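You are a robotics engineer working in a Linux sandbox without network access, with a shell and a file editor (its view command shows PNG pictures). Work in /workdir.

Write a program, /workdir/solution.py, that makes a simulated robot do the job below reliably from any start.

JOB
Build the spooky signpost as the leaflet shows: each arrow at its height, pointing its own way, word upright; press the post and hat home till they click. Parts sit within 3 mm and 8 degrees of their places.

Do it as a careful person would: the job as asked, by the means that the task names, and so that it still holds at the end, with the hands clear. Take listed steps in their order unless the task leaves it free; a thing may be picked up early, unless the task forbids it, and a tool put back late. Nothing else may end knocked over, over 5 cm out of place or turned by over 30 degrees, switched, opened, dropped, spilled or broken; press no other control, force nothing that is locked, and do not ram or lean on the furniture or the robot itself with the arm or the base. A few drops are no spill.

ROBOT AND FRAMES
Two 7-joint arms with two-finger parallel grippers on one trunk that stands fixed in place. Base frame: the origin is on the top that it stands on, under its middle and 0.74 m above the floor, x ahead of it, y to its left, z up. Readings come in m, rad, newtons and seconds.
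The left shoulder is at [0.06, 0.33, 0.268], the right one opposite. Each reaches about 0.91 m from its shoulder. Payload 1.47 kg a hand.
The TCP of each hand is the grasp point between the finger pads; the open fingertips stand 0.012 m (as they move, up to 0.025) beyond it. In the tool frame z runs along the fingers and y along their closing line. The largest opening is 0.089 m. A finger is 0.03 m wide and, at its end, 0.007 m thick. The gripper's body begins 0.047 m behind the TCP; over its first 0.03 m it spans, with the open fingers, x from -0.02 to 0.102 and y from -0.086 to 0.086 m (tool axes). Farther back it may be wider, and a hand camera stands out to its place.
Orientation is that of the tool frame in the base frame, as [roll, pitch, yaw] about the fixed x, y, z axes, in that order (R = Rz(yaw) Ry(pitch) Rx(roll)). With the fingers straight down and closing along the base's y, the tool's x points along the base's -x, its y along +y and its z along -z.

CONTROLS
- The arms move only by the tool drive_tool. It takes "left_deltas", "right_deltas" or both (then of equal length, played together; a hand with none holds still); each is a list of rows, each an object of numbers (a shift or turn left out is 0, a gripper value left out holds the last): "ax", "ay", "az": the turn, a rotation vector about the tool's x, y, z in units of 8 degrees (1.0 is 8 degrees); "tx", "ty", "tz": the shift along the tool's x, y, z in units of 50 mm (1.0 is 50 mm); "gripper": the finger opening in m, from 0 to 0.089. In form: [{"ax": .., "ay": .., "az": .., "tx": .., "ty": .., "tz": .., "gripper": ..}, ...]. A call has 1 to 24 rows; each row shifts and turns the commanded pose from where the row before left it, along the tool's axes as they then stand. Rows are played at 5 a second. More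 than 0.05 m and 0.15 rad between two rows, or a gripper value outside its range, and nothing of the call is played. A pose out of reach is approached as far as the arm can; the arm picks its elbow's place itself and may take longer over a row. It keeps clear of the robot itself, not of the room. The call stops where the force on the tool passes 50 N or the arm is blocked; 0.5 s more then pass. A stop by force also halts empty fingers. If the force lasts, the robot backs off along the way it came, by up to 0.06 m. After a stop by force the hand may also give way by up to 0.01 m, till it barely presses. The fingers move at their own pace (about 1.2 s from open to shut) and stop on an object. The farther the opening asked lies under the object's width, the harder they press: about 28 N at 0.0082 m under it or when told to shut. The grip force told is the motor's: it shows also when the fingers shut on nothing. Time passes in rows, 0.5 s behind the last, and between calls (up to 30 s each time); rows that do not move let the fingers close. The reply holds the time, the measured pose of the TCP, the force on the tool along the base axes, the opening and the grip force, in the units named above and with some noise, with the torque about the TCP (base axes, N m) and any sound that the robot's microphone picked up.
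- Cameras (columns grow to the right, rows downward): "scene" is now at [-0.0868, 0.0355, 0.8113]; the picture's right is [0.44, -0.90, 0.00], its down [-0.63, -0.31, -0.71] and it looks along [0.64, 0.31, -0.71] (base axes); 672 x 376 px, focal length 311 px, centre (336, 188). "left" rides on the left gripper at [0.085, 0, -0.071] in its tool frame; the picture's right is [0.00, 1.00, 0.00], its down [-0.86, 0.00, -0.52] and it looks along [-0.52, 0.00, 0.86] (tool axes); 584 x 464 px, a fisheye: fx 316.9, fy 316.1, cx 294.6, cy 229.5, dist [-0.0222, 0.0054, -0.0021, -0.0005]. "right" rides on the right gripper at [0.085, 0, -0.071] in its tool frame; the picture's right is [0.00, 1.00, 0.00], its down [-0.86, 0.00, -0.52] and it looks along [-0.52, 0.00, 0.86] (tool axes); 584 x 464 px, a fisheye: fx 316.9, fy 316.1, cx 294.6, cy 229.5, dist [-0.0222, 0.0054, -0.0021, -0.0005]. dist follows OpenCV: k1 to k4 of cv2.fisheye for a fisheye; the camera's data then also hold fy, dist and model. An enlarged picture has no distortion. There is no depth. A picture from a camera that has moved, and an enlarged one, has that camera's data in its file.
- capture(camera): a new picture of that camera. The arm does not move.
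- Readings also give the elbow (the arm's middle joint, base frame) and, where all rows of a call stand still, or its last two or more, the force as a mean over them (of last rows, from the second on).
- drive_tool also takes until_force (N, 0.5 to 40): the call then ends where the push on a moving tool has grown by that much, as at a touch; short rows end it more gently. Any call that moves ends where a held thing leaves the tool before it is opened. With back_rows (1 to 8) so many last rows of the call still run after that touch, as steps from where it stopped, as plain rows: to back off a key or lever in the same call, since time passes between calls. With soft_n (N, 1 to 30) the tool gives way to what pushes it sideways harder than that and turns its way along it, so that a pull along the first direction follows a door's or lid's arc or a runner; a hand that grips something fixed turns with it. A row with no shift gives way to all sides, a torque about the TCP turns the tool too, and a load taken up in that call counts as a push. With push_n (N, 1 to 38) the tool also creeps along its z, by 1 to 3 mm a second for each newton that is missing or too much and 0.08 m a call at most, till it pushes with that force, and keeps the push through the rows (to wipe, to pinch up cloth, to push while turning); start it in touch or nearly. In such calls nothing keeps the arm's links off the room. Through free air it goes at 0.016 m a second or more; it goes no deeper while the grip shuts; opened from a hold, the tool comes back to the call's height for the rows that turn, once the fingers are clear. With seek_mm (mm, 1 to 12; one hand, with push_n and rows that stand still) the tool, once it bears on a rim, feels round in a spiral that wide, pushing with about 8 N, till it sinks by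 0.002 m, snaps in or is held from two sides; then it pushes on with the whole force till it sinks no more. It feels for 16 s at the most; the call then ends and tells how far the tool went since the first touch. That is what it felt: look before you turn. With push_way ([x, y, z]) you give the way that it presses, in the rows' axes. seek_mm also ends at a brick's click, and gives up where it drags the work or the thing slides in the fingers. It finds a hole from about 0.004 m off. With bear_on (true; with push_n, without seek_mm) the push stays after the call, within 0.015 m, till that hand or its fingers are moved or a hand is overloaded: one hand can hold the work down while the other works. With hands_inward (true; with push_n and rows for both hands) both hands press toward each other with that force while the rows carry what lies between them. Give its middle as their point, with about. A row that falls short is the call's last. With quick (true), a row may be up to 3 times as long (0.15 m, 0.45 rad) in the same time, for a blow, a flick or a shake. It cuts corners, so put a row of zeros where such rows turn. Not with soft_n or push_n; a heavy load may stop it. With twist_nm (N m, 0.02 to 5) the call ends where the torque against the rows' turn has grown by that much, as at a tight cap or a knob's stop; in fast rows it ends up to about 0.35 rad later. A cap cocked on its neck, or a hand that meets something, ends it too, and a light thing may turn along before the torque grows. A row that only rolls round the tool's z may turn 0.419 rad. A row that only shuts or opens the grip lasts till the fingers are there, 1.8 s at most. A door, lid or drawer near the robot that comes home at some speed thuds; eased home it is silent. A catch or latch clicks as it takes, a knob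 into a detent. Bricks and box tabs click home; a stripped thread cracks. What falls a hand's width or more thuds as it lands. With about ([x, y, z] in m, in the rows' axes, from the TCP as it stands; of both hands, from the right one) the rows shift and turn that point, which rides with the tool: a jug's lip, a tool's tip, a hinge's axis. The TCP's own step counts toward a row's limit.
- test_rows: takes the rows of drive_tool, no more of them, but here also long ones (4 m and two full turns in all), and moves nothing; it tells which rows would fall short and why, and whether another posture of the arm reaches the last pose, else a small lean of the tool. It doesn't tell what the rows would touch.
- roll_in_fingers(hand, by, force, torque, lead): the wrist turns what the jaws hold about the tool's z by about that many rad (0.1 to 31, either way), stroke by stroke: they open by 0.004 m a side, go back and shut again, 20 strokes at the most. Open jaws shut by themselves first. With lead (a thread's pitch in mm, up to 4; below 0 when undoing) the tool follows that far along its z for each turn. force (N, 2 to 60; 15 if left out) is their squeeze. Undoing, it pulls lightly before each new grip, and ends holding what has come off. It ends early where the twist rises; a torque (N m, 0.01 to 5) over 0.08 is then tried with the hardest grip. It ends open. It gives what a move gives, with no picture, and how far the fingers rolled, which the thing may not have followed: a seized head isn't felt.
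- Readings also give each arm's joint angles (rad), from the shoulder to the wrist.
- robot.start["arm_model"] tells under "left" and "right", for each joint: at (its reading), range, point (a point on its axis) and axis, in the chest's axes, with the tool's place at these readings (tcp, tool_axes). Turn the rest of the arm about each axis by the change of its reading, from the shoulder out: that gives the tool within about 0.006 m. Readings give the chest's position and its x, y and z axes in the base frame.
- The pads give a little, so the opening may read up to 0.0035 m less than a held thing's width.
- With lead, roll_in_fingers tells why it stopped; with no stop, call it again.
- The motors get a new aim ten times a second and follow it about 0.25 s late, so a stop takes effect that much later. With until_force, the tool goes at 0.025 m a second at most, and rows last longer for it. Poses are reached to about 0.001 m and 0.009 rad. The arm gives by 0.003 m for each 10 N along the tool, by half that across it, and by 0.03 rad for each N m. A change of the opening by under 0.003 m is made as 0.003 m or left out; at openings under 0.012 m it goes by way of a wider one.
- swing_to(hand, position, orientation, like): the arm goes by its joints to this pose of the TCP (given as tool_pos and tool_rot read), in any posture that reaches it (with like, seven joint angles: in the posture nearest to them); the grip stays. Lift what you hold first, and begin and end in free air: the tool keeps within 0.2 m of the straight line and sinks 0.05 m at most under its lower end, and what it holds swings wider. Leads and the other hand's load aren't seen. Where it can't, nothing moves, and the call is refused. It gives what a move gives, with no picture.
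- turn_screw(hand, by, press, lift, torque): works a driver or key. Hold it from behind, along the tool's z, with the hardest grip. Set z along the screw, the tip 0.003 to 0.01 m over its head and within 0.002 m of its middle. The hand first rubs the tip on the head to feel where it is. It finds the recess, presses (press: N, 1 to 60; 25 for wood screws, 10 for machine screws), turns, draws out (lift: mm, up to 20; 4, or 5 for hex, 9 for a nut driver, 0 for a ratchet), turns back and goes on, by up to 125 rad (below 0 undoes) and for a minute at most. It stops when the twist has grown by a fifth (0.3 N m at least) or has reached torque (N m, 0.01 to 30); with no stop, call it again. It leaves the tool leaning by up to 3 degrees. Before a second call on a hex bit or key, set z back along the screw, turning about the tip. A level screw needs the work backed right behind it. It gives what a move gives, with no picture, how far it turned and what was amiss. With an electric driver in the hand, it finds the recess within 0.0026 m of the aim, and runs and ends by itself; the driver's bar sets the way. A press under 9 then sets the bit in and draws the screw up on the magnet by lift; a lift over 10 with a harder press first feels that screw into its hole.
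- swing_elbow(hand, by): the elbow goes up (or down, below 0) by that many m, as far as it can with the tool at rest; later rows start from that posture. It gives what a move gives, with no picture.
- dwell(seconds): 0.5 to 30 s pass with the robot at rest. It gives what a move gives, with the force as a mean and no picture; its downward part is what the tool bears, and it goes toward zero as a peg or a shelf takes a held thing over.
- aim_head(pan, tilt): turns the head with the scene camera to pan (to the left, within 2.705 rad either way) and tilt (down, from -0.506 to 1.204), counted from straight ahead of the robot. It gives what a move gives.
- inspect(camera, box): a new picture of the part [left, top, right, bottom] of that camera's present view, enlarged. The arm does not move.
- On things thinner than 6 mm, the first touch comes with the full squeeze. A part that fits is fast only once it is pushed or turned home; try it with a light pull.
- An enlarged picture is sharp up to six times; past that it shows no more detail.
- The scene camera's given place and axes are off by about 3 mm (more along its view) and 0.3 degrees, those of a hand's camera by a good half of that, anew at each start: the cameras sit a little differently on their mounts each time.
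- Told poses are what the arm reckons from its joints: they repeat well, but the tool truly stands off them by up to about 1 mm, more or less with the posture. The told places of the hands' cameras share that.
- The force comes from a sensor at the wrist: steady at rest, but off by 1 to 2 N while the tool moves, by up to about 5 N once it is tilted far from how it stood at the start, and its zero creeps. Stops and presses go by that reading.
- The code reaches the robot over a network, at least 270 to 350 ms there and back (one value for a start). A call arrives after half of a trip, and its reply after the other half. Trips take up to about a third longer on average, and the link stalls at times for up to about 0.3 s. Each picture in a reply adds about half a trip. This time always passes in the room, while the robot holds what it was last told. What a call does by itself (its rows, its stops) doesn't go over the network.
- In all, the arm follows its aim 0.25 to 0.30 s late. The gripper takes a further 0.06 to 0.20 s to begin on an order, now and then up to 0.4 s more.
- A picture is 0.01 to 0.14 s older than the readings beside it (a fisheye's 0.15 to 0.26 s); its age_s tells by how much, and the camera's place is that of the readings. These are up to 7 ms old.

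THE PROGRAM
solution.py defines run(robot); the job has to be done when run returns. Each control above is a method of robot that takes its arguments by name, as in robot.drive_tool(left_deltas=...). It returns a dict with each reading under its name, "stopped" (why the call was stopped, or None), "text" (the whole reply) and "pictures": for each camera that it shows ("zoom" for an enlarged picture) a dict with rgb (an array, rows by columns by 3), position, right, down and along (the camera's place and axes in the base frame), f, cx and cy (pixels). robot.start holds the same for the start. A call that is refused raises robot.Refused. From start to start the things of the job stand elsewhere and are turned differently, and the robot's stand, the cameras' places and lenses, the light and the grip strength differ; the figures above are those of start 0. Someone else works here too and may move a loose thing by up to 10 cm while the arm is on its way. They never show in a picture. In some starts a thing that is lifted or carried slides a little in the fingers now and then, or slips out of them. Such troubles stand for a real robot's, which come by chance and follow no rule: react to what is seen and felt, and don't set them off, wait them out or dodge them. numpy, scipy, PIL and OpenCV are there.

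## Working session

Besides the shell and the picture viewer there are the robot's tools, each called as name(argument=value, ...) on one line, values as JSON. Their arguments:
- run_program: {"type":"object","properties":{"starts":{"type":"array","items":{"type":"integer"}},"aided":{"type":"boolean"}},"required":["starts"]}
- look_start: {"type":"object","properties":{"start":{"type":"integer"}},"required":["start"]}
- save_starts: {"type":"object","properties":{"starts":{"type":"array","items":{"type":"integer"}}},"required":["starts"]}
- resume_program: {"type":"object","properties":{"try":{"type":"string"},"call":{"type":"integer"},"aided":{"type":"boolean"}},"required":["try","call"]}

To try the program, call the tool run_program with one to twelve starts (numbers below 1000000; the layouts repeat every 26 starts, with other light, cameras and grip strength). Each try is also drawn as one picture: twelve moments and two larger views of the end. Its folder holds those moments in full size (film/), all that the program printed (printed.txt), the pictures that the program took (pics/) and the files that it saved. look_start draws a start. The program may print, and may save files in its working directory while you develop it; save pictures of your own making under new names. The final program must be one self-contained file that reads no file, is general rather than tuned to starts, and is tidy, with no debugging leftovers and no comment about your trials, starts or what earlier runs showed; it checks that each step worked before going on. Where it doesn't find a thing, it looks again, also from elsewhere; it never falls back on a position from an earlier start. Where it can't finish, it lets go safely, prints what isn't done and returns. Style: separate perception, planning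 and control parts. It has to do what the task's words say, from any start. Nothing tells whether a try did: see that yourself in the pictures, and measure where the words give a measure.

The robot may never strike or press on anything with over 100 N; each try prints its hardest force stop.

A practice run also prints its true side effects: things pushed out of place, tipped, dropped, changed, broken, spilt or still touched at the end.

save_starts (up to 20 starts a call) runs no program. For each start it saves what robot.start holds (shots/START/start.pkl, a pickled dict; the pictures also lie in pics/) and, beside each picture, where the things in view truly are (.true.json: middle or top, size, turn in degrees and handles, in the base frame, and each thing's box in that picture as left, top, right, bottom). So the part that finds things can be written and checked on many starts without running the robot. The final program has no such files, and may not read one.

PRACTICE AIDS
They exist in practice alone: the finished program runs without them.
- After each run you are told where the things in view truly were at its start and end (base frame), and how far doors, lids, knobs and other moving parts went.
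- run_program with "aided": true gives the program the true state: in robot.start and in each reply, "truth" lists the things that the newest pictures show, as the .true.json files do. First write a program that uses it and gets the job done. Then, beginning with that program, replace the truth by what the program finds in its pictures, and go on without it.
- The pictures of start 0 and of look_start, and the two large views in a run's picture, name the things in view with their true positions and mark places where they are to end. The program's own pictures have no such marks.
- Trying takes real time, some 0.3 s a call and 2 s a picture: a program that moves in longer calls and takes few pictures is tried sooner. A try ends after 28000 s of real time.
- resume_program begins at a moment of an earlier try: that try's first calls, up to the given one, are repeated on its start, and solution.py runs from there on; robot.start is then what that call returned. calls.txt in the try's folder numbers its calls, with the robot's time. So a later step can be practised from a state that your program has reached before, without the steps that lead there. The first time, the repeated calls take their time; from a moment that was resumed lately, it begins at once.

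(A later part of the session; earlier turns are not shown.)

```bash
cd /workdir && cat src/40_survey.py
```

```text
def from_above(pictures, place, low, high, sharpness=1500):
    """Pictures from one viewpoint merged into one that looks straight down on a rectangle in a pose's frame.

    Later pictures cover earlier ones and take over the first one's exposure. Sharpness is in pixels to the metre.
    """
    last = pictures[-1]
    eye = apply(inverse(place), last.eye)
    lens = {'f': sharpness * eye[2], 'cx': (eye[0] - low[0]) * sharpness, 'cy': (high[1] - eye[1]) * sharpness}
    xs, ys = np.meshgrid(np.arange(low[0], high[0], 1 / sharpness), np.arange(high[1], low[1], -1 / sharpness))
    points = apply(place, np.stack([xs, ys, np.zeros_like(xs)], -1))
    first = merged = sample(pictures[0].rgb, pictures[0].project(points)).astype(np.float32)
    for picture in pictures[1:]:
        pixels = picture.project(points)
        share = np.clip(np.minimum(pixels, np.array(picture.rgb.shape[1::-1]) - pixels).min(-1) / 25 - 0.1, 0, 1)
        if share.max() == 1:
            tile = sample(picture.rgb, pixels).astype(np.float32)
            tile *= np.median((first[share == 1] + 1) / (tile[share == 1] + 1), 0)
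            merged = merged + (tile - merged) * share[..., None]
    camera = frame(last.eye, place[:3, 0], -Z)
    return Picture(merged.clip(0, 255).astype(np.uint8), camera, lens, last.tool, last.opening, last.load)


def silhouette(picture, things):
    """A mask of the pixels that these (shape, pose) things cover."""
    mask = np.zeros(picture.rgb.shape[:2], np.uint8)
    for shape, place in things:
        for quad in picture.project(apply(place, shape.quads)):
            cv2.fillConvexPoly(mask, np.round(quad.clip(-9999, 9999)).astype(np.int32), 1)
    return mask > 0


# Logarithms of red over green and of blue over green, their leeway, and the least and most brightness; the mat is 0.
COLOURS = {'green': (-0.45, -0.55, 0.3, -1.4, 0.6), 'purple': (0.4, 0.7, 0.35, -1.4, 0.6),
           'orange': (0.62, -0.55, 0.29, -1.4, 0.6), 'yellow': (0.22, -1.05, 0.35, -1.4, 0.6),
           'tan': (0.23, -0.2, 0.16, -0.8, 1.0), 'white': (0.09, -0.02, 0.1, 0.15, 1.2),
           'black': (0.06, 0.07, 0.13, -3.0, -0.5), 'brown': (0.34, -0.24, 0.16, -2.2, -0.45),
           'moss': (-0.11, -0.19, 0.1, -1.4, -0.1)}


def tones(picture, blur):
    """The logarithms of red over green and of blue over green, and that of the brightness."""
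    tone = np.log(cv2.GaussianBlur(picture.rgb.astype(np.float32), (0, 0), blur) + 4)
    return tone @ np.float32([(1, 0, 1 / 3), (-1, -1, 1 / 3), (0, 1, 1 / 3)])


def hue_match(tone, colour):
    """How like a colour these tones are, counted from the mat's."""
    red, blue, leeway = COLOURS[colour][:3]
    return np.exp(-(((tone[..., 0] - red) ** 2 + (tone[..., 1] - blue) ** 2) / leeway ** 2) ** 2)


# How far a fitted pose may stray from its guess, along and about the base axes.
SHIFTED = np.array([0.01, 0.01, 1e-5, 1e-4, 1e-4, 0.01])
FLAT = np.array([0.01, 0.01, 1e-4, 1e-3, 1e-3, 0.2])
LYING = np.array([0.01, 0.01, 2e-4, 0.03, 0.03, 0.2])
FREE = np.array([0.01, 0.01, 0.003, 0.2, 0.2, 0.2])
THREADED = np.array([4e-4, 4e-4, 0.005, 0.05, 0.05, 0.05])
SURE, CLEAR = 0.5, 0.8


def plainer(plain, other):
    """The plain fit, unless the other one is clearly better."""
    return other if other.score > plain.score + 0.04 else plain


def locate_lying(picture, scene, shape, guesses, reach, others, enough=CLEAR):
    """The best fit of a part that lies as guessed or, if that does not fit well enough, aslant."""
    starts = likeliest(picture, shape, guesses, reach, others, 4)
    fit = best_fit(refine([picture], shape, start, LYING, others) for start in starts)
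    if fit.score > enough:
        return fit
    leanings = [fit.pose] + [leaning for start in (fit.pose, *starts[:2]) for leaning in scene.leanings(shape, start)]
    return plainer(fit, locate(picture, shape, leanings, 7 * MM, FREE, others, tries=5))


def seen_spins(kind):
    """Turns about a part's axis that may change its looks but not its fitting."""
    return tipped(0, 15, 30, axis=Z) if kind is PUMPKINS else tipped(0)


def stem_mistaken(picture, tone, place):
    """Whether a pumpkin's fit takes its socket for its green stem or the other way round."""
    stem_faces_camera = apply(inverse(place), picture.eye)[2] > PUMPKIN.middle[2]
    spot = [Z * 23.5 * MM * stem_faces_camera]
    green = cv2.GaussianBlur(-tone[..., 0] - tone[..., 1], (0, 0), 1.7)
    end, body = (np.median(sample(green, picture.project(apply(place, points))[None])) for points in (spot, PUMPKIN.cloud))
    return (end - body > 0.22) != stem_faces_camera


def locate_loose(picture, scene, part):
    """The best fit of a loose part near where it was last seen, in whichever way it rests."""
    kind, others, tone = part.kind, scene.things(part), tones(picture, 1) - scene.mat_tone
    hue = hue_match(tone, part.colour)

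    def vetted(fit):
        covered = silhouette(picture, [(kind.shape, fit.pose)])
        mistaken = kind is PUMPKINS and stem_mistaken(picture, tone, fit.pose)
        return Fit(fit.pose, fit.score * min(0.5 if mistaken else 1, 4 * hue[covered].sum() / max(covered.sum(), 1)))
    fit = vetted(locate_lying(picture, scene, kind.shape, [part.pose @ spin for spin in seen_spins(kind)], 10 * MM, others))
    spot = apply(part.pose, kind.shape.middle)
    for rest in kind.rests:
        if fit.score < 0.93:
            guesses = [scene.resting(kind.shape, pose(turn=Z * turn) @ rest, spot) for turn in kind.headings(rest)]
            fit = plainer(fit, vetted(locate_lying(picture, scene, kind.shape, guesses, 14 * MM, others)))
    return plainer(fit, vetted(refine([picture], kind.shape, fit.pose, FREE, others)))


def locate_again(earlier, picture, shape, place, others):
    """The pose that fits a new picture as well as an earlier one; None if the part is no longer there."""
    alone = locate(picture, shape, [place], 7 * MM, FREE, others)
    if alone.score < SURE:
        return None
    both = plainer(refine([earlier, picture], shape, place, LYING, others),
                   refine([earlier, picture], shape, alone.pose, FREE, others))
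    return both.pose if np.linalg.norm(apply(both.pose - alone.pose, shape.middle)) < 3 * MM else alone.pose


def locate_held(picture, shape, expected, others=()):
    """A held part's pose in the tool frame; it may have slid or turned between the pads."""
    back = inverse(picture.tool)
    view = Picture(picture.rgb, back @ picture.camera, picture.lens, np.eye(4), picture.opening)
    others = [(other, back @ place) for other, place in others]
    firm = refine([view], shape, expected, np.array([0.5 * MM, 0.3 * MM, 0.2 * MM, 0.01, 0.01, 0.01]), others)
    pivot, down = Z * (fingertip(picture.opening) - 8 * MM), back[:3, 2] * (-1, 0, -1)
    if firm.score > 0.7:
        turns, sags = (0, -4, 4, -8, 8), (0,)
    else:
        turns, sags = (np.arange(-44, 45, 2), (0, 6, 13, 20, 28)) if shape.long else (np.arange(-45, 46, 5), (0, 5))
    guesses = [shifted(turned(expected, Y * turn * DEG, pivot), down * sag * MM) for turn in turns for sag in sags]
    loose = np.array([5 * MM, 0.5 * MM, 4 * MM, 0.05, 0.2, 0.03])
    return plainer(firm, locate(view, shape, guesses, 10 * MM, loose, others, tries=4))


def finger_offset(picture):
    """How far the middle between the fingers lies off the tool's axis, by their mirror symmetry."""
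    ys, zs = np.meshgrid(np.arange(-300, 301) * 0.1 * MM, np.arange(-15, 20) * MM)
    faces = picture.project(apply(picture.tool, np.stack([np.full_like(ys, 16 * MM), ys, zs], -1)))
    slopes = np.tanh(sample(picture.slopes()[0], faces).mean(2) / 8)
    mirrored = sum(np.convolve(row, row)[540:661] for row in slopes)
    return (np.argmin(mirrored) - 60) * 0.05 * MM


def word_lead(picture, word, place):
    """By how much an arrow's word matches better upright than on its head; about 0 where it can't be read."""
    side = np.sign(apply(inverse(place), picture.eye)[1])
    xs, zs = np.meshgrid(42 - side * np.arange(-28, 28, 0.25), np.arange(20, 0, -0.25))
    face = apply(place, np.stack([xs, np.full_like(xs, side * 2.4), zs], -1) * MM)
    seen = cv2.GaussianBlur(np.log(sample(picture.rgb, picture.project(face)) + np.float32(5)).mean(2), (0, 0), 1.5)
    letters = cv2.putText(np.zeros((120, 600), np.uint8), word.text, (10, 95), cv2.FONT_HERSHEY_TRIPLEX, 3, 255, 3)
    left, top, width, height = cv2.boundingRect(letters)
    letters = cv2.resize(letters[top:top + height, left:left + width], (int(4 * word.width), int(4 * word.height)),
                         interpolation=cv2.INTER_AREA)
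    letters = cv2.GaussianBlur(np.pad(letters, 4).astype(np.float32), (0, 0), 2) * (-1 if word.dark else 1)
    upright, inverted = (cv2.matchTemplate(seen, way, cv2.TM_CCOEFF_NORMED).max() for way in (letters, cv2.flip(letters, -1)))
    return upright - inverted if max(upright, inverted) > 0.45 else 0.0


def flipped(arrow):
    """The pose of an arrow turned over, which leaves its outline as it is."""
    return arrow @ turned(np.eye(4), X * math.pi, ARROW.middle)


def rim_share(picture, board):
    """The share of the mat's free rim at which the picture is bluer inside than outside."""
    corners = np.array([(-230, 110), (-230, -200), (230, -200), (230, 110)]) * MM
    sides = [np.linspace(a, b, 40)[2:-2, None] + np.outer((8 * MM, -8 * MM), unit(b - a)[::-1] * (-1, 1))
             for a, b in zip(corners, corners[1:])]
    pairs = apply(board, np.pad(np.concatenate(sides), ((0, 0), (0, 0), (0, 1))))
    seen = visible(pairs[:, 0], picture, []) & visible(pairs[:, 1], picture, [])
    inside, outside = sample(tones(picture, 1) @ np.float32((-1, 1, 0)), picture.project(pairs)).T
    return np.sum(seen & (inside > outside + 0.12)) / max(seen.sum(), 0.7 * len(pairs))


def find_board(picture):
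    """The mat with its leaflet, wherever it lies under the camera."""
    below = pose(picture.eye * (1, 1, 0))
    view = from_above([picture], below, (-0.5, -0.5), (0.5, 0.5), sharpness=600)
    starts = likeliest(view, BOARD, [below @ turn for turn in tipped(*range(0, 360, 4), axis=Z)], 0.3, (), 16)
    fits = [locate(view, BOARD, [start], 0.02, FLAT * (9, 9, 1, 1, 1, 1)) for start in starts]
    return best_fit(Fit(fit.pose, (fit.score + 2 * rim_share(picture, fit.pose)) / 3) for fit in fits)


def calibrate(pictures, base, others):
    """The error of the camera's mount and the base's pose that fit pictures of the base from several sides.

    The edges are first found in each picture on its own, as the pictures may disagree by several millimetres.
    """
    told, error = [picture.camera for picture in pictures], np.zeros(6)
    loose, depths = np.r_[2.5 * MM, 2.5 * MM, 5 * MM, [0.2 * DEG] * 3, FLAT], np.arange(-18, 19, 2) * MM
    places = [locate(picture, BASE, [shifted(base @ turn, picture.camera[:3, 2] * depth) for depth in depths
                                     for turn in tipped(-1.5, 0, 1.5, axis=Z)], 18 * MM, FREE, others).pose
              for picture in pictures]
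    for search, widths in ((2, (60, 10, 3)), (4, (4,)), (3, (3,)), (2, (2,)), (2, (2,))):
        terms = [edge_terms(picture, BASE, place, others, search) for picture, place in zip(pictures, places)]

        def misfit(step):
            mount, moved = pose(*(error + step[:6]).reshape(2, 3)), nudged(base, base[:3, 3], step[6:])
            return np.concatenate([term(moved, camera @ mount) for (term, _), camera in zip(terms, told)])
        for width in widths:
            step = robust_step(misfit, np.concatenate([w for _, w in terms]), loose, np.r_[-error, np.zeros(6)], width)
            error, base = error + step[:6], nudged(base, base[:3, 3], step[6:])
        for picture, camera in zip(pictures, told):
            picture.camera = camera @ pose(*error.reshape(2, 3))
        places = [base] * len(pictures)
    return pose(*error.reshape(2, 3)), Fit(base, min(agreement([picture], BASE, base, others) for picture in pictures))


class Survey:
    """A picture from above, squared with the board, in which things are found by colour and told by their edges."""

    def __init__(self, picture, scene):
        self.picture, self.scene = picture, scene
        self.scale = picture.scale(scene.board[:3, 3])
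        tone = tones(picture, 0.8)
        us, vs = np.meshgrid(np.linspace(-0.22, 0.22, 40), np.linspace(-0.19, 0.11, 40))
        mat = apply(scene.board, np.column_stack([us.ravel(), vs.ravel(), np.full(us.size, MAT_TOP)]))
        scene.mat_tone = np.median(sample(tone, picture.project(mat[visible(mat, picture, [])])[None])[0], 0)
        self.tone = tone - scene.mat_tone
        self.brightness = np.ascontiguousarray(self.tone[..., 2])
        self.on_table = silhouette(picture, [(TABLE, ROOM)])

    def likeness(self, colour):
        darkest, brightest = COLOURS[colour][3:]
        return hue_match(self.tone, colour) * ((self.brightness > darkest) & (self.brightness < brightest) & self.on_table)

    def seeds(self, colour, shape, known):
        """The peaks and pixels of the likeliest patches of a colour that no known thing but the base covers."""
        sizes = np.sort(shape.high - shape.low) * self.scale
        covered = silhouette(self.picture, [thing for thing in [*known, *self.picture.load] if thing[0] is not BASE])
        weight = self.likeness(colour) * (cv2.dilate(covered.astype(np.uint8), np.ones((5, 5))) == 0)
        if colour == 'tan':
            wall = cv2.getStructuringElement(cv2.MORPH_ELLIPSE, (int(12 * MM * self.scale) | 1,) * 2)
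            weight *= np.clip(2.5 * cv2.morphologyEx(self.brightness, cv2.MORPH_TOPHAT, wall) - 0.2, 0, 1)
        smooth = cv2.GaussianBlur(weight, (0, 0), 1.5 * MM * self.scale)
        _, patches, facts, _ = cv2.connectedComponentsWithStats((smooth > 0.2).astype(np.uint8))
        weight *= (patches > 0) & (facts[patches, cv2.CC_STAT_AREA] < (3 * sizes[1] * sizes[2] if shape.long else np.inf))
        heap = cv2.GaussianBlur(weight, (0, 0), sizes[1] / 3)
        while heap.max() > 0.03:
            peak = cv2.minMaxLoc(heap)[3]
            pixels = np.argwhere(weight > 0)
            patch = patches == patches[tuple(pixels[np.argmin(np.linalg.norm(pixels - peak[::-1], axis=1))])]
            yield np.array(peak, float), np.argwhere(patch)[:, ::-1]
            if shape.long:
                heap = cv2.GaussianBlur(np.multiply(weight, ~patch, out=weight), (0, 0), sizes[1] / 3)
            else:
                cv2.circle(heap, peak, int(0.9 * sizes[1]), 0, -1)

    def guesses(self, kind, rest, peak, pixels):
        """Poses in one way of resting that could give this patch."""
        extent = np.ptp(apply(rest, kind.shape.cloud), axis=0)
        height = self.scene.ground(self.picture.on_level(peak, BASE_TOP)) + extent[2] / 2
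        spot, turns = self.picture.on_level(peak, height), kind.headings(rest)
        if extent[0] > 0.08:
            middle, sides, slope = cv2.minAreaRect(pixels.astype(np.float32))
            slope = slope * DEG + (sides[1] > sides[0]) * math.pi / 2
            spot = self.picture.on_level(middle, height)
            way = self.picture.on_level(np.add(middle, (math.cos(slope), math.sin(slope))), height) - spot
            turns = math.atan2(way[1], way[0]) + np.add.outer((0, 180), np.arange(-12, 13, 4)).ravel() * DEG
        return [self.scene.resting(kind.shape, pose(turn=Z * turn) @ rest, spot) for turn in turns]

    def find(self, kind, colour, known, count=1):
        """Fits of up to so many things of a kind and colour, apart from the known things."""
        shape, likeness, fits = kind.shape, self.likeness(colour), []
        for peak, pixels in itertools.islice(self.seeds(colour, shape, known), count + 5):
            fit = Fit(None, -1)
            for rest in kind.rests:
                if fit.score < 0.7:
                    guesses = self.guesses(kind, rest, peak, pixels)
                    other = locate_lying(self.picture, self.scene, shape, guesses, 10 * MM, known, enough=0.7)
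                    fit = best_fit([fit, Fit(other.pose, other.score * (1 if rest is kind.rests[0] else 0.9))])
            if kind is POSTS and fit.score < 0.7:
                foot = self.picture.on_level(pixels[np.argmax(pixels[:, 1])], MAT_TOP)
                fit = best_fit([fit, locate(self.picture, POST, self.scene.propped_posts(foot), 15 * MM, FREE, known, tries=5)])
            covered = silhouette(self.picture, [(shape, fit.pose)])
            fit.score *= min(1, 2.5 * likeness[covered].sum() / max(covered.sum(), 1))
            fit.score *= self.picture.inside(self.picture.project(apply(fit.pose, shape.cloud))).mean() ** 0.7
            if fit.score > 0.4:
                fits.append(fit)
            if len(distinct([fit for fit in fits if fit.score > 0.58], shape)) == count:
                break
        return distinct(fits, shape)[:count]

    def note_board(self):
        fit = refine([self.picture], BOARD, self.scene.board, FLAT, spans=(5, 3, 2, 1))
        if fit.score > SURE:
            self.scene.board = level(fit.pose, 0)

    def note_signpost(self):
        """Finds the base with what has been fitted to it, where it was or else by its colour."""
        scene, fittings = self.scene, [(BOARD_FITTINGS, self.scene.board)]
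        if scene.base is None:
            scene.base = next((level(fit.pose, MAT_TOP) for fit in self.find(BASES, 'moss', fittings)), None)
            return
        middle = apply(scene.base, Z * BASE_TOP)
        group = Group(scene.signpost(), middle)
        fit = locate(self.picture, group, [np.eye(4)], 10 * MM, FLAT, fittings)
        if fit.score < 0.6:
            guesses = [turned(np.eye(4), Z * turn * DEG, middle) for turn in range(-60, 61, 5)]
            fit = best_fit([fit, locate(self.picture, group, guesses, 0.12, FLAT, fittings, tries=6)])
        if fit.score > 0.45:
            scene.move_signpost(level(fit.pose, 0))

    def note_loose_parts(self):
        """Finds the parts that are still to be fitted; of like ones, the nearest to the base comes first."""
        scene = self.scene
        if scene.base is None:
            return
        known = [(BOARD_FITTINGS, scene.board), *scene.signpost()]
        loose = [part for part in scene.parts if not part.done and part is not scene.held]
        for kind, colour in dict.fromkeys((part.kind, part.colour) for part in loose):
            alike = [part for part in loose if part.colour == colour]
            fits = []
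            if kind is POSTS:
                fit = locate(self.picture, POST, [scene.board @ HOLDER], 6 * MM, LYING, known)
                fits = [fit] if fit.score > 0.4 else []
            fits = fits or self.find(kind, colour, known, len(alike))
            unseen = [Fit(part.pose) for part in alike if part.pose is not None
                      and visible(apply(part.pose, kind.shape.cloud[::20]), self.picture, known).mean() < 0.7]
            places = [fit.pose for fit in distinct(fits + unseen, kind.shape)[:len(alike)]]
            for part, place in itertools.zip_longest(alike, sorted(places, key=lambda place: distance(place, scene.base))):
                part.pose = place
            known += [(kind.shape, place) for place in places]


def distinct(fits, shape):
    """The fits, best first, without those that lie where a better one does."""
    kept = []
    for fit in sorted(fits, key=lambda fit: -fit.score):
        if all(np.linalg.norm(apply(fit.pose - other.pose, shape.middle)) > 15 * MM for other in kept):
            kept.append(fit)
    return kept
```

```bash
cd /workdir && cat src/50_space.py src/70_control.py
```

```text
# ======================================================================================== planning

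class Trouble(Exception):
    """A step did not work out."""


class Slipped(Trouble):
    """The held part has left the fingers."""


class Hopeless(Trouble):
    """A step did not work out, and trying again would not help."""


UPPER_ARM, FOREARM, WRIST_OFFSET, WRIST_TO_TCP, ARM_RADIUS = 0.2977, 0.3512, 0.076, 0.247, 0.05
FOREARM_CRANK, ELBOW_HOUSING, WRIST_HOUSING = 12.75 * DEG, 0.09, 0.065
CAMERA_AT = np.array([0.085, 0, -0.071])


class Posture:
    """The arm for tool poses, with the elbow up: where elbow and wrist are and the wrist's three angles."""

    def __init__(self, tools):
        along = tools[..., :3, 2]
        self.tools, self.knuckle = tools, tools[..., :3, 3] - WRIST_TO_TCP * along
        forearm = self.knuckle - SHOULDER - UPPER_ARM * Z
        for _ in range(5):
            inward = unit(dot(forearm, along)[..., None] * along - forearm)
            self.wrist = self.knuckle + WRIST_OFFSET * inward
            span = np.linalg.norm(self.wrist - SHOULDER, axis=-1, keepdims=True)
            outward, self.left = (self.wrist - SHOULDER) / span, unit(np.cross(Z, self.wrist - SHOULDER))
            ahead = np.minimum((UPPER_ARM ** 2 - FOREARM ** 2 + span ** 2) / (2 * span), UPPER_ARM)
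            self.elbow = (SHOULDER + ahead * outward
                          + np.sqrt(np.maximum(UPPER_ARM ** 2 - ahead ** 2, 0)) * np.cross(outward, self.left))
            line = unit(self.wrist - self.elbow)
            forearm = math.cos(FOREARM_CRANK) * line + math.sin(FOREARM_CRANK) * np.cross(self.left, line)
        self.span, self.hinge = span[..., 0], unit(np.cross(forearm, along))
        self.twist = np.arctan2(-dot(along, self.left), dot(along, np.cross(self.left, forearm)))
        self.bend = np.arccos(np.clip(dot(forearm, along), -1, 1))
        self.roll = np.arctan2(-dot(inward, tools[..., :3, 1]), -dot(inward, tools[..., :3, 0]))

    def points(self):
        """Points along the arm's middle, with the housings that stand out to its left."""
        crank, forearm = (self.elbow + share * (self.wrist - self.elbow) for share in (0.4, 0.7))
        housing = ELBOW_HOUSING * self.left
        stops = [self.knuckle + 0.047 * self.tools[..., :3, 2], self.knuckle, self.wrist, self.wrist + WRIST_HOUSING * self.hinge,
                 forearm, crank, crank + housing, self.elbow + housing, self.elbow]
        return np.concatenate([np.linspace(a, b, 3, endpoint=False, axis=-2) for a, b in zip(stops, stops[1:])], -2)

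    def spares(self):
        """How far the arm is from each of its limits; 1 is ample. A wrist that is nearly straight is a limit too."""
        return np.stack([(UPPER_ARM + FOREARM - 0.008 - self.span) / 0.03, (self.span - 0.2) / 0.05,
                         (165 * DEG - np.abs(self.roll)) / (25 * DEG), (100 * DEG - np.abs(self.twist)) / (25 * DEG),
                         (130 * DEG - self.bend) / (20 * DEG), (self.bend - 22 * DEG) / (18 * DEG),
                         (wall_gap(self.elbow, self.left) - 0.025) / 0.04])


def wall_gap(elbow, left):
    """How far the elbow's housing is from the wall."""
    return WALL - apply(inverse(ROOM), elbow + ELBOW_HOUSING * left)[..., 1] - ARM_RADIUS


def strain(tools):
    """A cost that grows near the arm's limits and is infinite beyond them."""
    spares = Posture(tools).spares()
    return np.where(spares.min(0) < 0, np.inf, 2 * np.sum(np.maximum(1 - spares, 0) ** 2, 0))


def downward(position, heading, lean=(0, 0, 0)):
    """The tool pose that points down with its x axis along a heading, then turned by a rotation vector."""
    return pose(position, lean) @ frame((0, 0, 0), (math.cos(heading), math.sin(heading), 0), -Z)


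def heading_and_lean(tool):
    lean = swing(-Z, tool[:3, 2])
    x_axis = pose(turn=-lean)[:3, :3] @ tool[:3, 0]
    return math.atan2(x_axis[1], x_axis[0]), lean


def bearing(point):
    return math.atan2(point[1] - SHOULDER[1], point[0] - SHOULDER[0])


def tilt(tools):
    return np.arccos(np.clip(-tools[..., 2, 2], -1, 1))


def sweep(start, end, step=0.03):
    """Poses along a straight line, turning the way that keeps the last joint within its range."""
    (first, first_lean), (last, last_lean) = heading_and_lean(start), heading_and_lean(end)
    expected = Posture(end).roll - Posture(start).roll + bearing(end[:3, 3]) - bearing(start[:3, 3])
    turn = expected + wrap(last - first - expected)
    count = math.ceil(max(distance(start, end) / step, (abs(turn) + np.linalg.norm(last_lean - first_lean)) / 0.14, 1))
    return [downward(start[:3, 3] * (1 - s) + end[:3, 3] * s, first + turn * s, first_lean * (1 - s) + last_lean * s)
            for s in np.arange(1, count + 1) / count]


def raised(tool, height):
    """The pose lifted to a height, and shifted if the arm would not reach it there or would come near the wall."""
    tool = shifted(tool, Z * max(0, height - tool[2, 3]))
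    for _ in range(60):
        posture = Posture(tool)
        outward = posture.wrist - SHOULDER
        if posture.span > UPPER_ARM + FOREARM - 0.01:
            tool = shifted(tool, -0.005 * unit(outward) * (1, 1, 0.2))
        elif wall_gap(posture.elbow, posture.left) < 0.03:
            tool = shifted(tool, 0.005 * unit(outward * (1, 1, 0)))
        else:
            break
    return tool


def backed(tool, length):
    return tool @ pose(-Z * length)


def box_corners(boxes):
    return np.concatenate([boxes[:, picks, (0, 1, 2)] for picks in itertools.product((0, 1), repeat=3)])


def hand_gap(tool, opening, points):
    """How far the hand stays from these points."""
    local = apply(inverse(tool), points)
    local = local[np.all((local > (-0.08, -0.115, -0.2)) & (local < (0.135, 0.115, 0.05)), 1)]
    if len(local) == 0:
        return 0.025
    boxes = hand_boxes(opening)
    outside = np.maximum(boxes[:, None, 0] - local, local - boxes[:, None, 1]).clip(0)
    return min(0.025, math.sqrt(dot(outside, outside).min()))


def squeeze_cost(gap, least, ample):
    return np.inf if gap < least else 2 * max(0, (ample - gap) / (ample - least)) ** 2


def cheapest_chain(costs, tightness):
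    """The stops from 0 to 1 that cost least. Only the stops and legs that come into question have their tightness judged."""
    judged = {(0, 0), (1, 1)}
    while True:
        totals, onward = dijkstra(costs, indices=1, return_predecessors=True)
        if totals[0] == np.inf:
            return None
        chain = [0]
        while chain[-1] != 1:
            chain.append(onward[chain[-1]])
        legs = [leg for leg in (*zip(chain, chain), *zip(chain, chain[1:])) if leg not in judged]
        if not legs:
            return chain
        for a, b in legs:
            judged |= {(a, b), (b, a)}
            tight = tightness(a, b)
            extra = 150 * tight if tight < 1 else np.inf
            if a == b:
                costs[a, :] = costs[:, a] = costs[a, :] + extra / 2
            else:
                costs[a, b] = costs[b, a] = costs[a, b] + extra
            if tight > 0:
                break


class Space:
    """The room that the hand, what it holds and the arm have among the things, with one part left out."""

    def __init__(self, scene, without=None):
        self.scene, self.without = scene, without
        self.points = np.concatenate([[-Z]] + [apply(place, shape.cloud) for shape, place in scene.things(without)])
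        self.fewer_points = thinned(self.points, 4 * MM)
        self.tree = cKDTree(self.fewer_points)
        self.load = [thinned(apply(place, shape.cloud), 4 * MM) for shape, place in scene.load(np.eye(4))]

    def above_ground(self, tools, opening):
        corners = box_corners(hand_boxes(opening))
        corners = np.swapaxes(tools[..., :3, :3] @ corners.T, -1, -2) + tools[..., None, :3, 3]
        return np.min(corners[..., 2] - self.scene.ground(corners, border=4 * MM), -1)

    def arm_gap(self, tool):
        points = Posture(tool).points()
        return min(self.tree.query(points, distance_upper_bound=0.12)[0].min(), points[:, 2].min()) - ARM_RADIUS

    def hand_gap(self, tool, opening):
        roughly = hand_gap(tool, opening, self.fewer_points)
        return hand_gap(tool, opening, self.points) if MM < roughly < 0.017 else roughly

    def part_gap(self, points):
        return min(self.tree.query(points, distance_upper_bound=0.025)[0].min(), points[:, 2].min() - MAT_TOP)

    def free_gap(self, tool, opening):
        """The least distance of the hand, its load and the arm from the things and the ground."""
        return min(hand_gap(tool, opening, self.fewer_points), self.arm_gap(tool), self.above_ground(tool, opening),
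                   *(self.part_gap(apply(tool, points)) for points in self.load))

    def load_height(self, tool):
        return apply(tool, self.load[0])[:, 2].min()

    def waypoints(self, start, end):
        """Poses by which a path may lead: above its ends and, with a load, low down round the base."""
        heights = [start[2, 3], end[2, 3], *np.arange(min(start[2, 3], end[2, 3]) + 0.03, 0.46, 0.04)]
        stops = [raised(tool, height) for tool in (start, end) for height in heights if height > tool[2, 3] + 5 * MM]
        if self.load:
            spots = [self.scene.base[:3, 3] + radius * turn[:3, 0]
                     for radius in (0.065, 0.1, 0.15) for turn in tipped(*range(0, 360, 30), axis=Z)]
            for spot, tool in itertools.product([start[:3, 3], *spots], (start, end)):
                beside = shifted(tool, (spot - tool[:3, 3]) * (1, 1, 0))
                stops += [shifted(beside, Z * (height - self.load_height(tool))) for height in (0.06, 0.095)]
                if tool is end and self.load_height(end) > 0.12:
                    stops.append(beside)
        return stops

    def route(self, start, end, opening):
        """Poses that lead from start to end through free air; a load stays low, so that it would not fall far."""
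        stops = np.array([start, end, *self.waypoints(start, end)])
        berth = min(0.02, *(self.free_gap(tool, opening) - MM for tool in (start, end)))
        least_spare = min(-0.3, Posture(stops[:2]).spares().min() - 0.05)

        def tightness(tools):
            """0 where all the poses have the berth that is wanted, 1 or more where one of them is not to be used."""
            worst = float(Posture(tools).spares().min() < least_spare)
            for tool in sorted(tools, key=lambda tool: distance(tool, tools[len(tools) // 2])):
                if worst < 1:
                    wanted = np.clip(berth + min(distance(tool, start), distance(tool, end)) / 8, MM, 0.02)
                    worst = max(worst, 2 - 2 * self.free_gap(tool, opening) / wanted)
            return worst
        risks = np.array([max(1, self.load_height(tool) / 0.03 - 1) if self.load else 1 for tool in stops])
        turns = Posture(stops).roll + [bearing(tool[:3, 3]) for tool in stops]
        ways = stops[:, None, :3, 3] - stops[:, :3, 3]
        rows = np.maximum(np.linalg.norm(ways, axis=2) / 0.02, np.abs(turns[:, None] - turns) / 0.14)
        if self.load:
            rows[(np.abs(ways[..., 2]) > 0.05) & (np.linalg.norm(ways[..., :2], axis=2) > 0.06)] = np.inf
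        chain = cheapest_chain((rows + 1) * (risks[:, None] + risks) / 2,
                               lambda a, b: tightness(np.array(sweep(stops[a], stops[b], 0.015))))
        if chain is None:
            raise Trouble('there is no clear way')
        legs = [sweep(stops[a], stops[b], 0.02 if self.load else 0.03) for a, b in zip(chain, chain[1:])]
        return [tool for leg in legs for tool in (*leg, leg[-1])][:-1]

    def viewpoint(self, point, slant, range_, near, opening, subject=None, face=None, used=(), heading=None):
        """A tool pose whose camera sees a point from this range and this angle off the vertical.

        It is near the given pose or heading and unlike the used ones. Few of the subject's points are hidden from it,
        and it does not see a face with the given normal edge on.
        """
        things, best, least = self.scene.things(self.without), None, np.inf
        for turn, off_axis, farther in itertools.product(np.arange(24) * 15 * DEG, (30 * DEG, 12 * DEG), (1, 1.35)):
            tool = downward((0, 0, 0), turn) @ pose(turn=Y * (off_axis - slant))
            sight = np.array([-math.sin(off_axis), 0, math.cos(off_axis)])
            tool = shifted(tool, point - apply(tool, CAMERA_AT + sight * range_ * farther))
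            cost = strain(tool) + 3 * (farther - 1) + abs(off_axis - slant)
            cost += (0.3 * abs(Posture(tool).roll - Posture(near).roll) if heading is None else 3 * abs(wrap(turn - heading)))
            cost += sum(4 * max(0, 1 - abs(wrap(turn - heading_and_lean(other)[0]))) for other in used)
            if face is not None:
                cost += 12 * max(0, 0.35 - abs(tool[:3, :3] @ sight @ face))
            if cost >= least or self.free_gap(tool, opening) < 0.018:
                continue
            cost += squeeze_cost(self.arm_gap(tool), 0, 0.06)
            if subject is not None:
                cost += 5 * np.mean(np.any([behind_shape(subject, apply(tool, CAMERA_AT), *thing) for thing in things], 0))
            if cost < least:
                best, least = tool, cost
        if best is None:
            raise Trouble('there is no room to look')
        return best


# ========================================================================================= control

def tool_pose(reading, side):
    return pose(reading[side + '_tool_pos'], Rotation.from_euler('xyz', reading[side + '_tool_rot']).as_rotvec())


def camera_pose(shot):
    return frame(shot['position'], shot['right'], shot['along'])


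def lens_of(shot):
    return {key: shot[key] for key in ('f', 'fy', 'cx', 'cy', 'dist') if key in shot}


def rows_along(start, path):
    """The rows of drive_tool that lead through these poses."""
    rows = []
    for a, b in zip([start, *path], path):
        values = np.r_[apply(inverse(a), b[:3, 3]) / 0.05, turn_between(a, b) / (8 * DEG)]
        rows.append(dict(zip(('tx', 'ty', 'tz', 'ax', 'ay', 'az'), values.tolist())))
    return rows


class Hand:
    """One arm with its gripper and its camera.

    tool        where the middle between the fingers is; it lies off the TCP as told by finger_error
    aim         the pose that the arm is told to hold
    clicked     whether a catch has been heard to take
    """

    def __init__(self, robot, side):
        self.robot, self.side = robot, side
        self.clicked, self.finger_error = False, np.eye(4)
        self.take(robot.start)
        self.aim, self.force_zero = self.tool, np.zeros(3)
        shot = robot.start['pictures'][side]
        self.told_mount = inverse(self.tool) @ camera_pose(shot)
        self.mount_error = np.eye(4)
        self.size = np.array(shot['rgb'].shape[1::-1])
        self.lens = lens_of(shot)

    def take(self, reading):
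        self.reading = reading
        self.tool = tool_pose(reading, self.side) @ self.finger_error
        self.opening = float(np.clip(reading[self.side + '_grip_width'], 0, WIDE_OPEN))
        self.listen(reading)

    def listen(self, reading):
        for sound in re.findall('snap|click|pop', str(reading.get('heard'))):
            self.clicked = sound != 'pop'

    def told(self, tool):
        """A pose as the robot would tell it."""
        return tool @ inverse(self.finger_error)

    def correct_fingers(self, offset):
        correction = pose(Y * offset)
        self.finger_error, self.tool, self.aim = self.finger_error @ correction, self.tool @ correction, self.aim @ correction

    @property
    def height(self):
        return self.tool[2, 3]

    def drive(self, rows, **options):
        """Plays rows and tells whether they ran to their end."""
        for first in range(0, len(rows), 24):
            self.take(self.robot.drive_tool(**{self.side + '_deltas': rows[first:first + 24]}, **options))
            stopped = self.reading['stopped']
            if stopped:
                self.aim = self.tool
                if 'left the tool' in stopped:
                    raise Slipped('it slipped out of the fingers')
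                return False
        return True

    def travel(self, path, pause=0, **options):
        """Leads the aim through a path; tells whether it got to the end."""
        rows, self.aim = rows_along(self.told(self.aim), [*map(self.told, path)]) + [{}] * pause, path[-1]
        return self.drive(rows, **options)

    def follow(self, path):
        """Moves through free air and comes to rest."""
        if not self.travel(sweep(self.aim, path[0]) + path[1:], pause=1):
            raise Trouble(f"the hand was stopped ({self.reading['stopped']})")
        if distance(self.tool, path[-1]) > 10 * MM:
            self.aim = self.tool
            raise Trouble('the hand did not get there')
        self.aim = halfway(self.aim, self.tool)

    def move(self, goal, step=0.02):
        self.follow(sweep(self.aim, goal, step))

    def settle(self, goal):
        """Moves to a pose nearby and takes out what is left of the way."""
        for _ in range(3):
            self.move(goal)
            if distance(self.tool, goal) < 0.5 * MM:
                return

    @property
    def elbow(self):
        return np.array(self.reading[self.side + '_elbow'])

    def wall_gap(self):
        return wall_gap(self.elbow, unit(np.cross(self.elbow - SHOULDER, Posture(self.tool).wrist - SHOULDER)))

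    def tuck_elbow(self):
        """Brings an arm that has drifted back to the posture that the plans count on; needs free air."""
        posture = Posture(self.aim)
        for _ in range(4):
            angles = np.array(self.reading[self.side + '_joint angles'])
            if -0.07 < (self.elbow - posture.elbow) @ posture.left < 0.015 and -0.15 < angles[2] < 0.55 and angles[5] > 0:
                return
            lean = angles[2] + np.clip((0.25 if angles[1] < -0.15 else 0.05) - angles[2], -0.3, 0.3)
            like = [-bearing(posture.wrist) - lean, angles[1], lean, angles[3], posture.twist, posture.bend, posture.roll]
            try:
                self.take(self.robot.swing_to(hand=self.side, position=self.told(self.aim)[:3, 3].tolist(),
                                              orientation=Rotation.from_matrix(self.aim[:3, :3]).as_euler('xyz').tolist(),
                                              like=[float(value) for value in like]))
            except self.robot.Refused:
                return

    def feel(self, shift, step, force=5.0):
        """Shifts the tool in steps till it meets something; tells whether it went all the way."""
        return self.travel(sweep(self.aim, shifted(self.aim, shift), step), until_force=force)

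    def force(self):
        """The force on the tool at rest, counted from the last tare."""
        self.drive([{}] * 3)
        return np.array(self.reading[self.side + '_force']) - self.force_zero

    def tare(self):
        self.force_zero = self.force_zero + self.force()

    def give_way(self):
        """Yields to what pushes the tool sideways; gives the force that it felt."""
        force = self.force()
        sideways = np.linalg.norm(force[:2])
        if sideways > 1:
            self.travel([shifted(self.aim, unit(force * (1, 1, 0)) * min(0.22 * sideways, 1.5) * MM)])
        return force

    def ease_down(self, height, stride, limit=7.0):
        """Lowers the tool to a height stride by stride, giving way sideways; tells whether it got there."""
        force, stalls = np.zeros(3), 0
        while self.height > height + 0.8 * MM and not self.clicked:
            before = self.height
            self.feel(-Z * min(stride, before - height), max(stride / 5, 1.2 * MM), max(2.0, limit - max(force[2], 0)))
            force = self.give_way()
            if before - self.height < 0.7 * MM:
                stalls += 1 if np.linalg.norm(force[:2]) > 1 else 2
            if stalls > 3:
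                return False
        return True

    def peck(self):
        """Lifts the held part off a rim and sets it down a little aside, round and round; tells whether it sank in."""
        rim = self.tool
        for count in range(1, 15):
            aside = pose(turn=Z * 2.4 * count)[:3, 0] * 0.55 * MM * math.sqrt(count)
            self.move(shifted(rim, aside + Z * 2.5 * MM))
            self.feel(-Z * 6.5 * MM, 1.2 * MM, 4)
            if self.height < rim[2, 3] - 2.5 * MM:
                return True
        return False

    def press(self):
        """Presses down harder and harder till there is a click or the force is as high as it may be."""
        force = np.zeros(3)
        for _ in range(30):
            if self.clicked or force[2] > 44 or not self.travel([shifted(self.aim, -Z * (2.5 if force[2] < 32 else 1) * MM)]):
                break
            force = self.give_way()
        self.travel(sweep(self.aim, self.tool, 5 * MM))

    def set_opening(self, opening):
        self.drive([{'gripper': float(np.clip(opening, 0, WIDE_OPEN))}])

    def picture(self, reply, name):
        shot = reply['pictures'][name]
        self.listen(reply)
        self.tool = camera_pose(shot) @ inverse(self.told_mount) @ self.finger_error
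        return Picture(np.asarray(shot['rgb']), camera_pose(shot) @ self.mount_error, lens_of(shot), self.tool, self.opening)

    def capture(self):
        return self.picture(self.robot.capture(camera=self.side), self.side)

    def zoom(self, points, border=0.0):
        """An enlarged picture of these points, with a border in metres."""
        view = Picture(None, self.told(self.tool) @ self.told_mount @ self.mount_error, self.lens)
        pixels = view.project(points)
        low, high = pixels.min(0), pixels.max(0)
        half = (high - low).max() / 2 + border * self.lens['f'] / np.linalg.norm(np.mean(points, 0) - view.eye)
        half = np.clip(half, 49, 170)
        middle = np.clip((low + high) / 2, half, self.size - half)
        box = [int(value) for value in (*(middle - half), *(middle + half))]
        return self.picture(self.robot.inspect(camera=self.side, box=box), 'zoom')
```

```bash
cd /workdir && cat src/60_grips.py
```

```text
HOVER, LIFT = 55 * MM, 10 * MM
SLIDE_COST, LAYOVER_COST = 1 / (25 * MM), 11


@dataclass
class Grip:
    """The tool's pose in a part's frame and the part's width there."""
    tool: np.ndarray
    width: float
    cost: float = 0.0


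@dataclass
class Target:
    """Where a part may be let go: poses with their costs, the straight way down to them and the most it may slide."""
    poses: np.ndarray
    costs: np.ndarray
    entry: float
    slide: float = 0.0
    final: bool = False
    tilt_cost: float = 1.0


@dataclass
class Pick:
    """A grip, the tool's pose for it, the opening on the way there and whether it is meant for the part's seat."""
    grip: Grip
    tool: np.ndarray
    opening: float
    final: bool = False


@dataclass
class Place:
    """The part's pose and how far above it the fingers let go."""
    part: np.ndarray
    slide: float
    target: Target


def hand_view(tool, opening):
    """A stand-in for the picture that the hand would take."""
    return Picture(None, tool @ pose(CAMERA_AT), None, tool, opening)


@functools.cache
def grips_of(kind):
    """The grips whose pads cover enough of a pinch and leave the camera a view of the part's lower end."""
    grips = []
    socket = kind.shape.cloud[np.linalg.norm(kind.shape.cloud, axis=1) < 20 * MM][::10]
    outside = thinned(kind.shape.cloud, 2.5 * MM)
    for pinch, pitch in ((pinch, pitch) for pinch in kind.pinches for pitch in pinch.pitches):
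        approach = pose(turn=pinch.axis * pitch * DEG)[:3, :3] @ np.cross(pinch.axis, X)
        touched = np.array(list(itertools.product(np.linspace(-1, 1, 7), repeat=3))) * pinch.half_size
        for side in (1, -1) if kind.symmetry == 1 or pinch.axis is Z else (1,):
            centred = frame(np.array(pinch.middle) * MM, np.cross(side * pinch.axis, approach), approach)
            local = touched @ centred[:3, :3]
            for offset, inset in itertools.product((0, -6, 6, -10, 10, -12, 12), (1, 2.2, 3.4, 5.5, 8.3, 12, 18)):
                to_side, to_tip = 16 - np.abs(local[:, 0] + offset), inset - local[:, 2]
                share = np.mean((to_side > 0.5) & (to_tip > 0.5) & (to_side + to_tip > 3.5))
                if share > 0.4:
                    tool = centred @ pose((-offset * MM, 0, inset * MM - fingertip(pinch.width * MM)))
                    cost = pinch.cost + 2 * (1 - share) + abs(offset) / 30 + 0.5 * max(0, 1 - inset / 12)
                    if (behind_hand(socket, hand_view(tool, pinch.width * MM)).mean() < 0.5
                            and hand_gap(tool, (pinch.width + 3) * MM, outside) > 0.9 * MM):
                        grips.append(Grip(tool, pinch.width * MM, cost))
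    return grips


def seat_target(scene, part):
    poses = np.array([scene.goal(part) @ spin for spin in part.kind.spins])
    slide = 0 if part.clicks else max(0, part.entry - 16 * MM)
    return Target(poses, np.zeros(len(poses)), part.entry, slide, final=True, tilt_cost=3 if part.clicks else 0.7)


def layover_target(space, part):
    """Places on the freest spot of the mat; the part had better not lie as it lay before."""
    scene = space.scene
    spots = apply(scene.board, [(u, v, 0.02) for u in np.arange(-0.17, 0.18, 0.02) for v in np.arange(-0.15, 0.03, 0.02)])
    room = np.minimum(space.tree.query(spots)[0], 0.1) - np.abs(np.linalg.norm(spots - SHOULDER, axis=1) - 0.53) / 6
    options = [(scene.resting(part.shape, heading @ turn, spots[np.argmax(room)]), cost)
               for turn, cost in part.kind.layovers for heading in tipped(*range(0, 360, 20), axis=Z)]
    options = [(place, cost) for place, cost in options
               if space.tree.query(apply(place, part.shape.cloud))[0].min() > 6 * MM] or options
    costs = [LAYOVER_COST + cost + 5 * sum(part.kind.turn_apart(place, earlier) < 60 * DEG for earlier in part.taken_from)
             for place, cost in options]
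    return Target(np.array([place for place, _ in options]), np.array(costs), 15 * MM)


def pose_costs(space, tools, opening, tilt_cost=1.0):
    """What reach, tilt and the ground make of tool poses."""
    costs = np.full(tools.shape[:-2], np.inf)
    usable = tilt(tools) < 75 * DEG
    batches = np.array_split(tools[usable], 1 + usable.sum() // 2000)
    usable[usable] = np.concatenate([space.above_ground(batch, opening) for batch in batches]) > 1.3 * MM
    costs[usable] = strain(tools[usable]) + tilt_cost * (tilt(tools[usable]) / (30 * DEG)) ** 2
    return costs


def cheapest(bounds, judge, enough=0.4, below=np.inf):
    """The (cost, result) that is about the cheapest; judge(index, limit) never gives less than the index's bound."""
    best = (below, None)
    for index in np.argsort(bounds, kind='stable'):
        if bounds[index] + enough >= best[0]:
            break
        cost, result = judge(index, best[0])
        if cost < best[0]:
            best = (cost, result)
    return best if best[1] is not None else (np.inf, None)


def released(width):
    return width + 9 * MM


def plan_place(space, grip, target, below=np.inf):
    """The cost and the best way of bringing a gripped part to a target."""
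    tools = target.poses @ grip.tool
    bounds = target.costs + pose_costs(space, tools, grip.width, target.tilt_cost)
    opened = released(grip.width)
    slides = np.arange(0, target.slide + MM, 5 * MM)
    if target.slide:
        post = apply(target.poses[0], np.outer(np.linspace(0, target.entry, 40), Z))
        slides = list(itertools.dropwhile(
            lambda slide: hand_gap(shifted(tools[0], Z * slide), grip.width, post) < 10 * MM, slides))
    bounds += slides[0] * SLIDE_COST if len(slides) else np.inf

    def judge(index, limit):
        def above(height):
            return shifted(tools[index], Z * height)

        def gap_at(height):
            return min(space.hand_gap(above(height), opening) for opening in (grip.width, opened))

        slide = next((slide for slide in slides if bounds[index] + (slide - slides[0]) * SLIDE_COST < limit
                      and gap_at(slide) > (3 * MM if slide else MM)), None)
        if slide is None:
            return np.inf, None
        top = above(target.entry + 25 * MM)
        way = [gap_at(height) for height in np.arange(slide + 6 * MM, target.entry + 15 * MM, 12 * MM)]
        way += [space.hand_gap(backed(above(slide), length * MM), opened) for length in (8, 20, 40)]
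        cost = bounds[index] + (slide - slides[0]) * SLIDE_COST + strain(top) + squeeze_cost(min(way), 2.5 * MM, 5 * MM)
        cost += squeeze_cost(min(space.arm_gap(above(slide)), space.arm_gap(top)), 5 * MM, 30 * MM)
        return cost, Place(target.poses[index], slide, target)
    return cheapest(bounds, judge, below=below)


def lifted(tool, height):
    """The two poses by which a gripped part is taken away."""
    up = shifted(tool, Z * height)
    return up, backed(up, HOVER - LIFT)


def judge_pick(space, part, place, grip, tool, lift):
    """The cost of the room round a pick, and the pick."""
    own = apply(place, part.shape.cloud)
    sideways = abs(math.sin(angle(tool[:3, 1], (place @ grip.tool)[:3, 1]))) * 40 * MM
    best = (np.inf, None)
    for room, cost in ((16 * MM, 0), (8 * MM, 0.8)):
        opening = grip.width + room + sideways
        gap = space.hand_gap(tool, opening)
        if gap < 2.5 * MM or best[0] <= cost or space.above_ground(tool, opening) < MM:
            continue
        way = [backed(tool, length) for length in (0, 12 * MM, 30 * MM, HOVER)]
        if min(hand_gap(step, opening, own) for step in way) < 0.9 * MM:
            continue
        gap = min(gap, *(space.hand_gap(step, opening) for step in way[1:]),
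                  *(space.hand_gap(step, grip.width) for step in lifted(tool, lift)))
        cost += squeeze_cost(gap, 2.5 * MM, 12 * MM)
        if cost < best[0]:
            best = (cost, Pick(grip, tool, opening))
    if best[1] is None:
        return best
    return best[0] + strain(backed(tool, HOVER)) + squeeze_cost(space.arm_gap(tool), 5 * MM, 30 * MM), best[1]


def plan_pick(space, part, target, leans, near, below):
    """The cost and the best pick, if any costs less than below, from which the part can be brought to the target.

    A lean tips the tool sideways to reach farther; near is a tool pose to stay close to.
    """
    grips, lift = grips_of(part.kind), space.scene.lift(part)
    places = np.array([part.pose @ spin for spin in part.kind.spins for _ in leans])
    tips = np.array([turned(np.eye(4), X * lean * DEG, Z * 0.017) for _ in part.kind.spins for lean in leans])
    in_part = np.array([grip.tool for grip in grips])[:, None]
    tools = places @ in_part @ tips
    pick_bounds, place_bounds = np.zeros(tools.shape[:2]), np.zeros(len(grips))
    for width in {grip.width for grip in grips}:
        these = np.array([grip.width == width for grip in grips])
        pick_bounds[these] = pose_costs(space, tools[these], width) + np.tile(np.abs(leans) / 8, part.kind.symmetry)
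        these &= np.isfinite(pick_bounds).any(1)
        costs = pose_costs(space, target.poses @ in_part[these], width, target.tilt_cost)
        place_bounds[these] = np.min(costs + target.costs, 1)
    if near is not None:
        pick_bounds += 0.5 * np.linalg.norm(tools[..., :3, :3] - near[:3, :3], axis=(2, 3)).clip(0, 1.5)

    def judge(index, limit):
        grip = grips[index]
        limit -= grip.cost
        place_cost, _ = plan_place(space, grip, target, below=limit - pick_bounds[index].min())
        if place_cost == np.inf:
            return np.inf, None

        def judge_spin(spin, _):
            cost, pick = judge_pick(space, part, places[spin], grip, tools[index, spin], lift)
            return cost + pick_bounds[index, spin], pick
        pick_cost, pick = cheapest(pick_bounds[index], judge_spin, 0.2, limit - place_cost)
        return grip.cost + pick_cost + place_cost, pick
    return cheapest(np.array([grip.cost for grip in grips]) + pick_bounds.min(1) + place_bounds, judge, below=below)


def choose_pick(scene, part, near=None):
    """A pick that leads to the part's seat or, where that is awkward, to a better place on the mat; else None."""
    space, seat, aslant = Space(scene, part), seat_target(scene, part), (0, -10, 10, -20, 20, -30, 30)
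    least, best = np.inf, None
    for final, leans in ((True, (0,)), (True, aslant), (False, aslant)):
        if least > LAYOVER_COST:
            cost, pick = plan_pick(space, part, seat if final else layover_target(space, part), leans, near, least)
            if pick is not None:
                least, best, pick.final = cost, pick, final
    return best


def plan_drag(scene, part):
    """A tool pose with the shut fingertips just above a part, and the shift that drags it to where there is more room."""
    space, own = Space(scene, part), thinned(apply(part.pose, part.shape.cloud), 2.5 * MM)
    top = own[own[:, 2] > own[:, 2].max() - 2.5 * MM]
    around = cKDTree(space.fewer_points[space.fewer_points[:, 2] > own[:, 2].min() + 4 * MM, :2])
    drags, shares = [], np.linspace(0, 1, 7)
    for turn, length in itertools.product(tipped(*range(0, 360, 20), axis=Z), (25 * MM, 45 * MM, 70 * MM, 0.1)):
        shift = turn[:3, 0] * length
        if min(space.tree.query(own + shift * share + Z * 4 * MM)[0].min() for share in shares[1:]) > 3 * MM:
            spot = apply(inverse(scene.board), own.mean(0) + shift)[:2]
            astray = np.maximum(MAT_LOW + 0.05 - spot, spot - MAT_HIGH + 0.05).clip(0).sum()
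            cramped = max(0, 0.06 - around.query((own + shift)[:, :2])[0].min())
            touched = top[np.argmax(top @ unit(shift) - np.linalg.norm(top - top.mean(0), axis=1) / 2)]
            drags.append((touched + Z * 3.5 * MM, shift, (cramped + 2 * astray + length / 5) / (10 * MM)))
    tips = np.array([(0, 0, 0.1), (13.5, 0, 0), (-13.5, 0, 0), (16, 0, -2.5), (-16, 0, -2.5)]) * MM + Z * fingertip(0)
    tools = [downward((0, 0, 0), heading * DEG) @ pitch for heading in range(0, 360, 15)
             for pitch in tipped(0, 20, -20, 40, -40, 55, -55, 65, 74)]
    tools = np.array([shifted(tool, -min(apply(tool, tips), key=lambda tip: tip[2])) for tool in tools])
    bounds = np.array([cost + pose_costs(space, pose(touched) @ tools, 0, 0.5) for touched, _, cost in drags])

    def judge(index, _):
        touched, shift, _ = drags[index // len(tools)]
        start = pose(touched) @ tools[index % len(tools)]
        ways = [[backed(end, length) for length in (0, 12 * MM, 30 * MM, HOVER)] for end in (start, shifted(start, shift))]
        way = [*(shifted(start, shift * share - Z * 5 * MM) for share in shares), *ways[0], *ways[1]]
        if any(space.hand_gap(step, 0) < 2 * MM for step in way) or any(hand_gap(step, 0, own) < 2 * MM for step in ways[0]):
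            return np.inf, None
        cost = squeeze_cost(min(space.hand_gap(step, 0) for step in way), 2 * MM, 12 * MM) + strain(np.array(way)).max()
        return bounds.flat[index] + cost + squeeze_cost(min(map(space.arm_gap, way)), 5 * MM, 30 * MM), (start, shift)
    drag = cheapest(bounds.ravel(), judge)[1]
    if drag is None:
        raise Trouble('there is no way to grip it or to drag it')
    return drag


def plan_delivery(scene, to_seat):
    """The best way to the seat for the held part, if that is asked for and there is one, else to a place on the mat."""
    space = Space(scene)
    place = plan_place(space, scene.grip, seat_target(scene, scene.held))[1] if to_seat else None
    place = place or plan_place(space, scene.grip, layover_target(space, scene.held))[1]
    if place is None:
        raise Trouble('there is no way to put it down')
    return place


def standoff(scene, place):
    """A tool pose near the start of the way down, from which the camera sees past the held part to where it goes."""
    space, width = Space(scene), scene.grip.width
    mouth = apply(place.part, [(x, y, place.target.entry - z) for x in (-6 * MM, 6 * MM) for y in (-6 * MM, 6 * MM)
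                               for z in (0, 8 * MM)])

    def cost(tool):
        view = hand_view(tool, width)
        hidden = behind_hand(mouth, view) | behind_shape(mouth, view.eye, *scene.load(tool)[0])
        return 4 * hidden.mean() + strain(tool) + squeeze_cost(space.free_gap(tool, width), 6 * MM, 18 * MM)
    above = shifted(place.part @ scene.grip.tool, Z * (place.target.entry + 22 * MM))
    shifts = [np.zeros(3)] + [turn[:3, 0] * size * MM for turn in tipped(*range(0, 360, 45), axis=Z) for size in (15, 30)]
    return min((shifted(above, shift) for shift in shifts), key=lambda tool: cost(tool) + distance(tool, above) / 0.06)


def way_out(space, tool, opening):
    """Poses that take the open hand away from the things till there is room to open it wide."""
    path = []
    while len(path) < 40 and space.free_gap(tool, WIDE_OPEN) < 20 * MM:
        ways = (-tool[:3, 2], Z, unit(Z - tool[:3, 2]))
        tool = max((shifted(tool, way * 8 * MM) for way in ways),
                   key=lambda step: min(space.hand_gap(step, opening), 3 * MM))
        path.append(tool)
    return path
```

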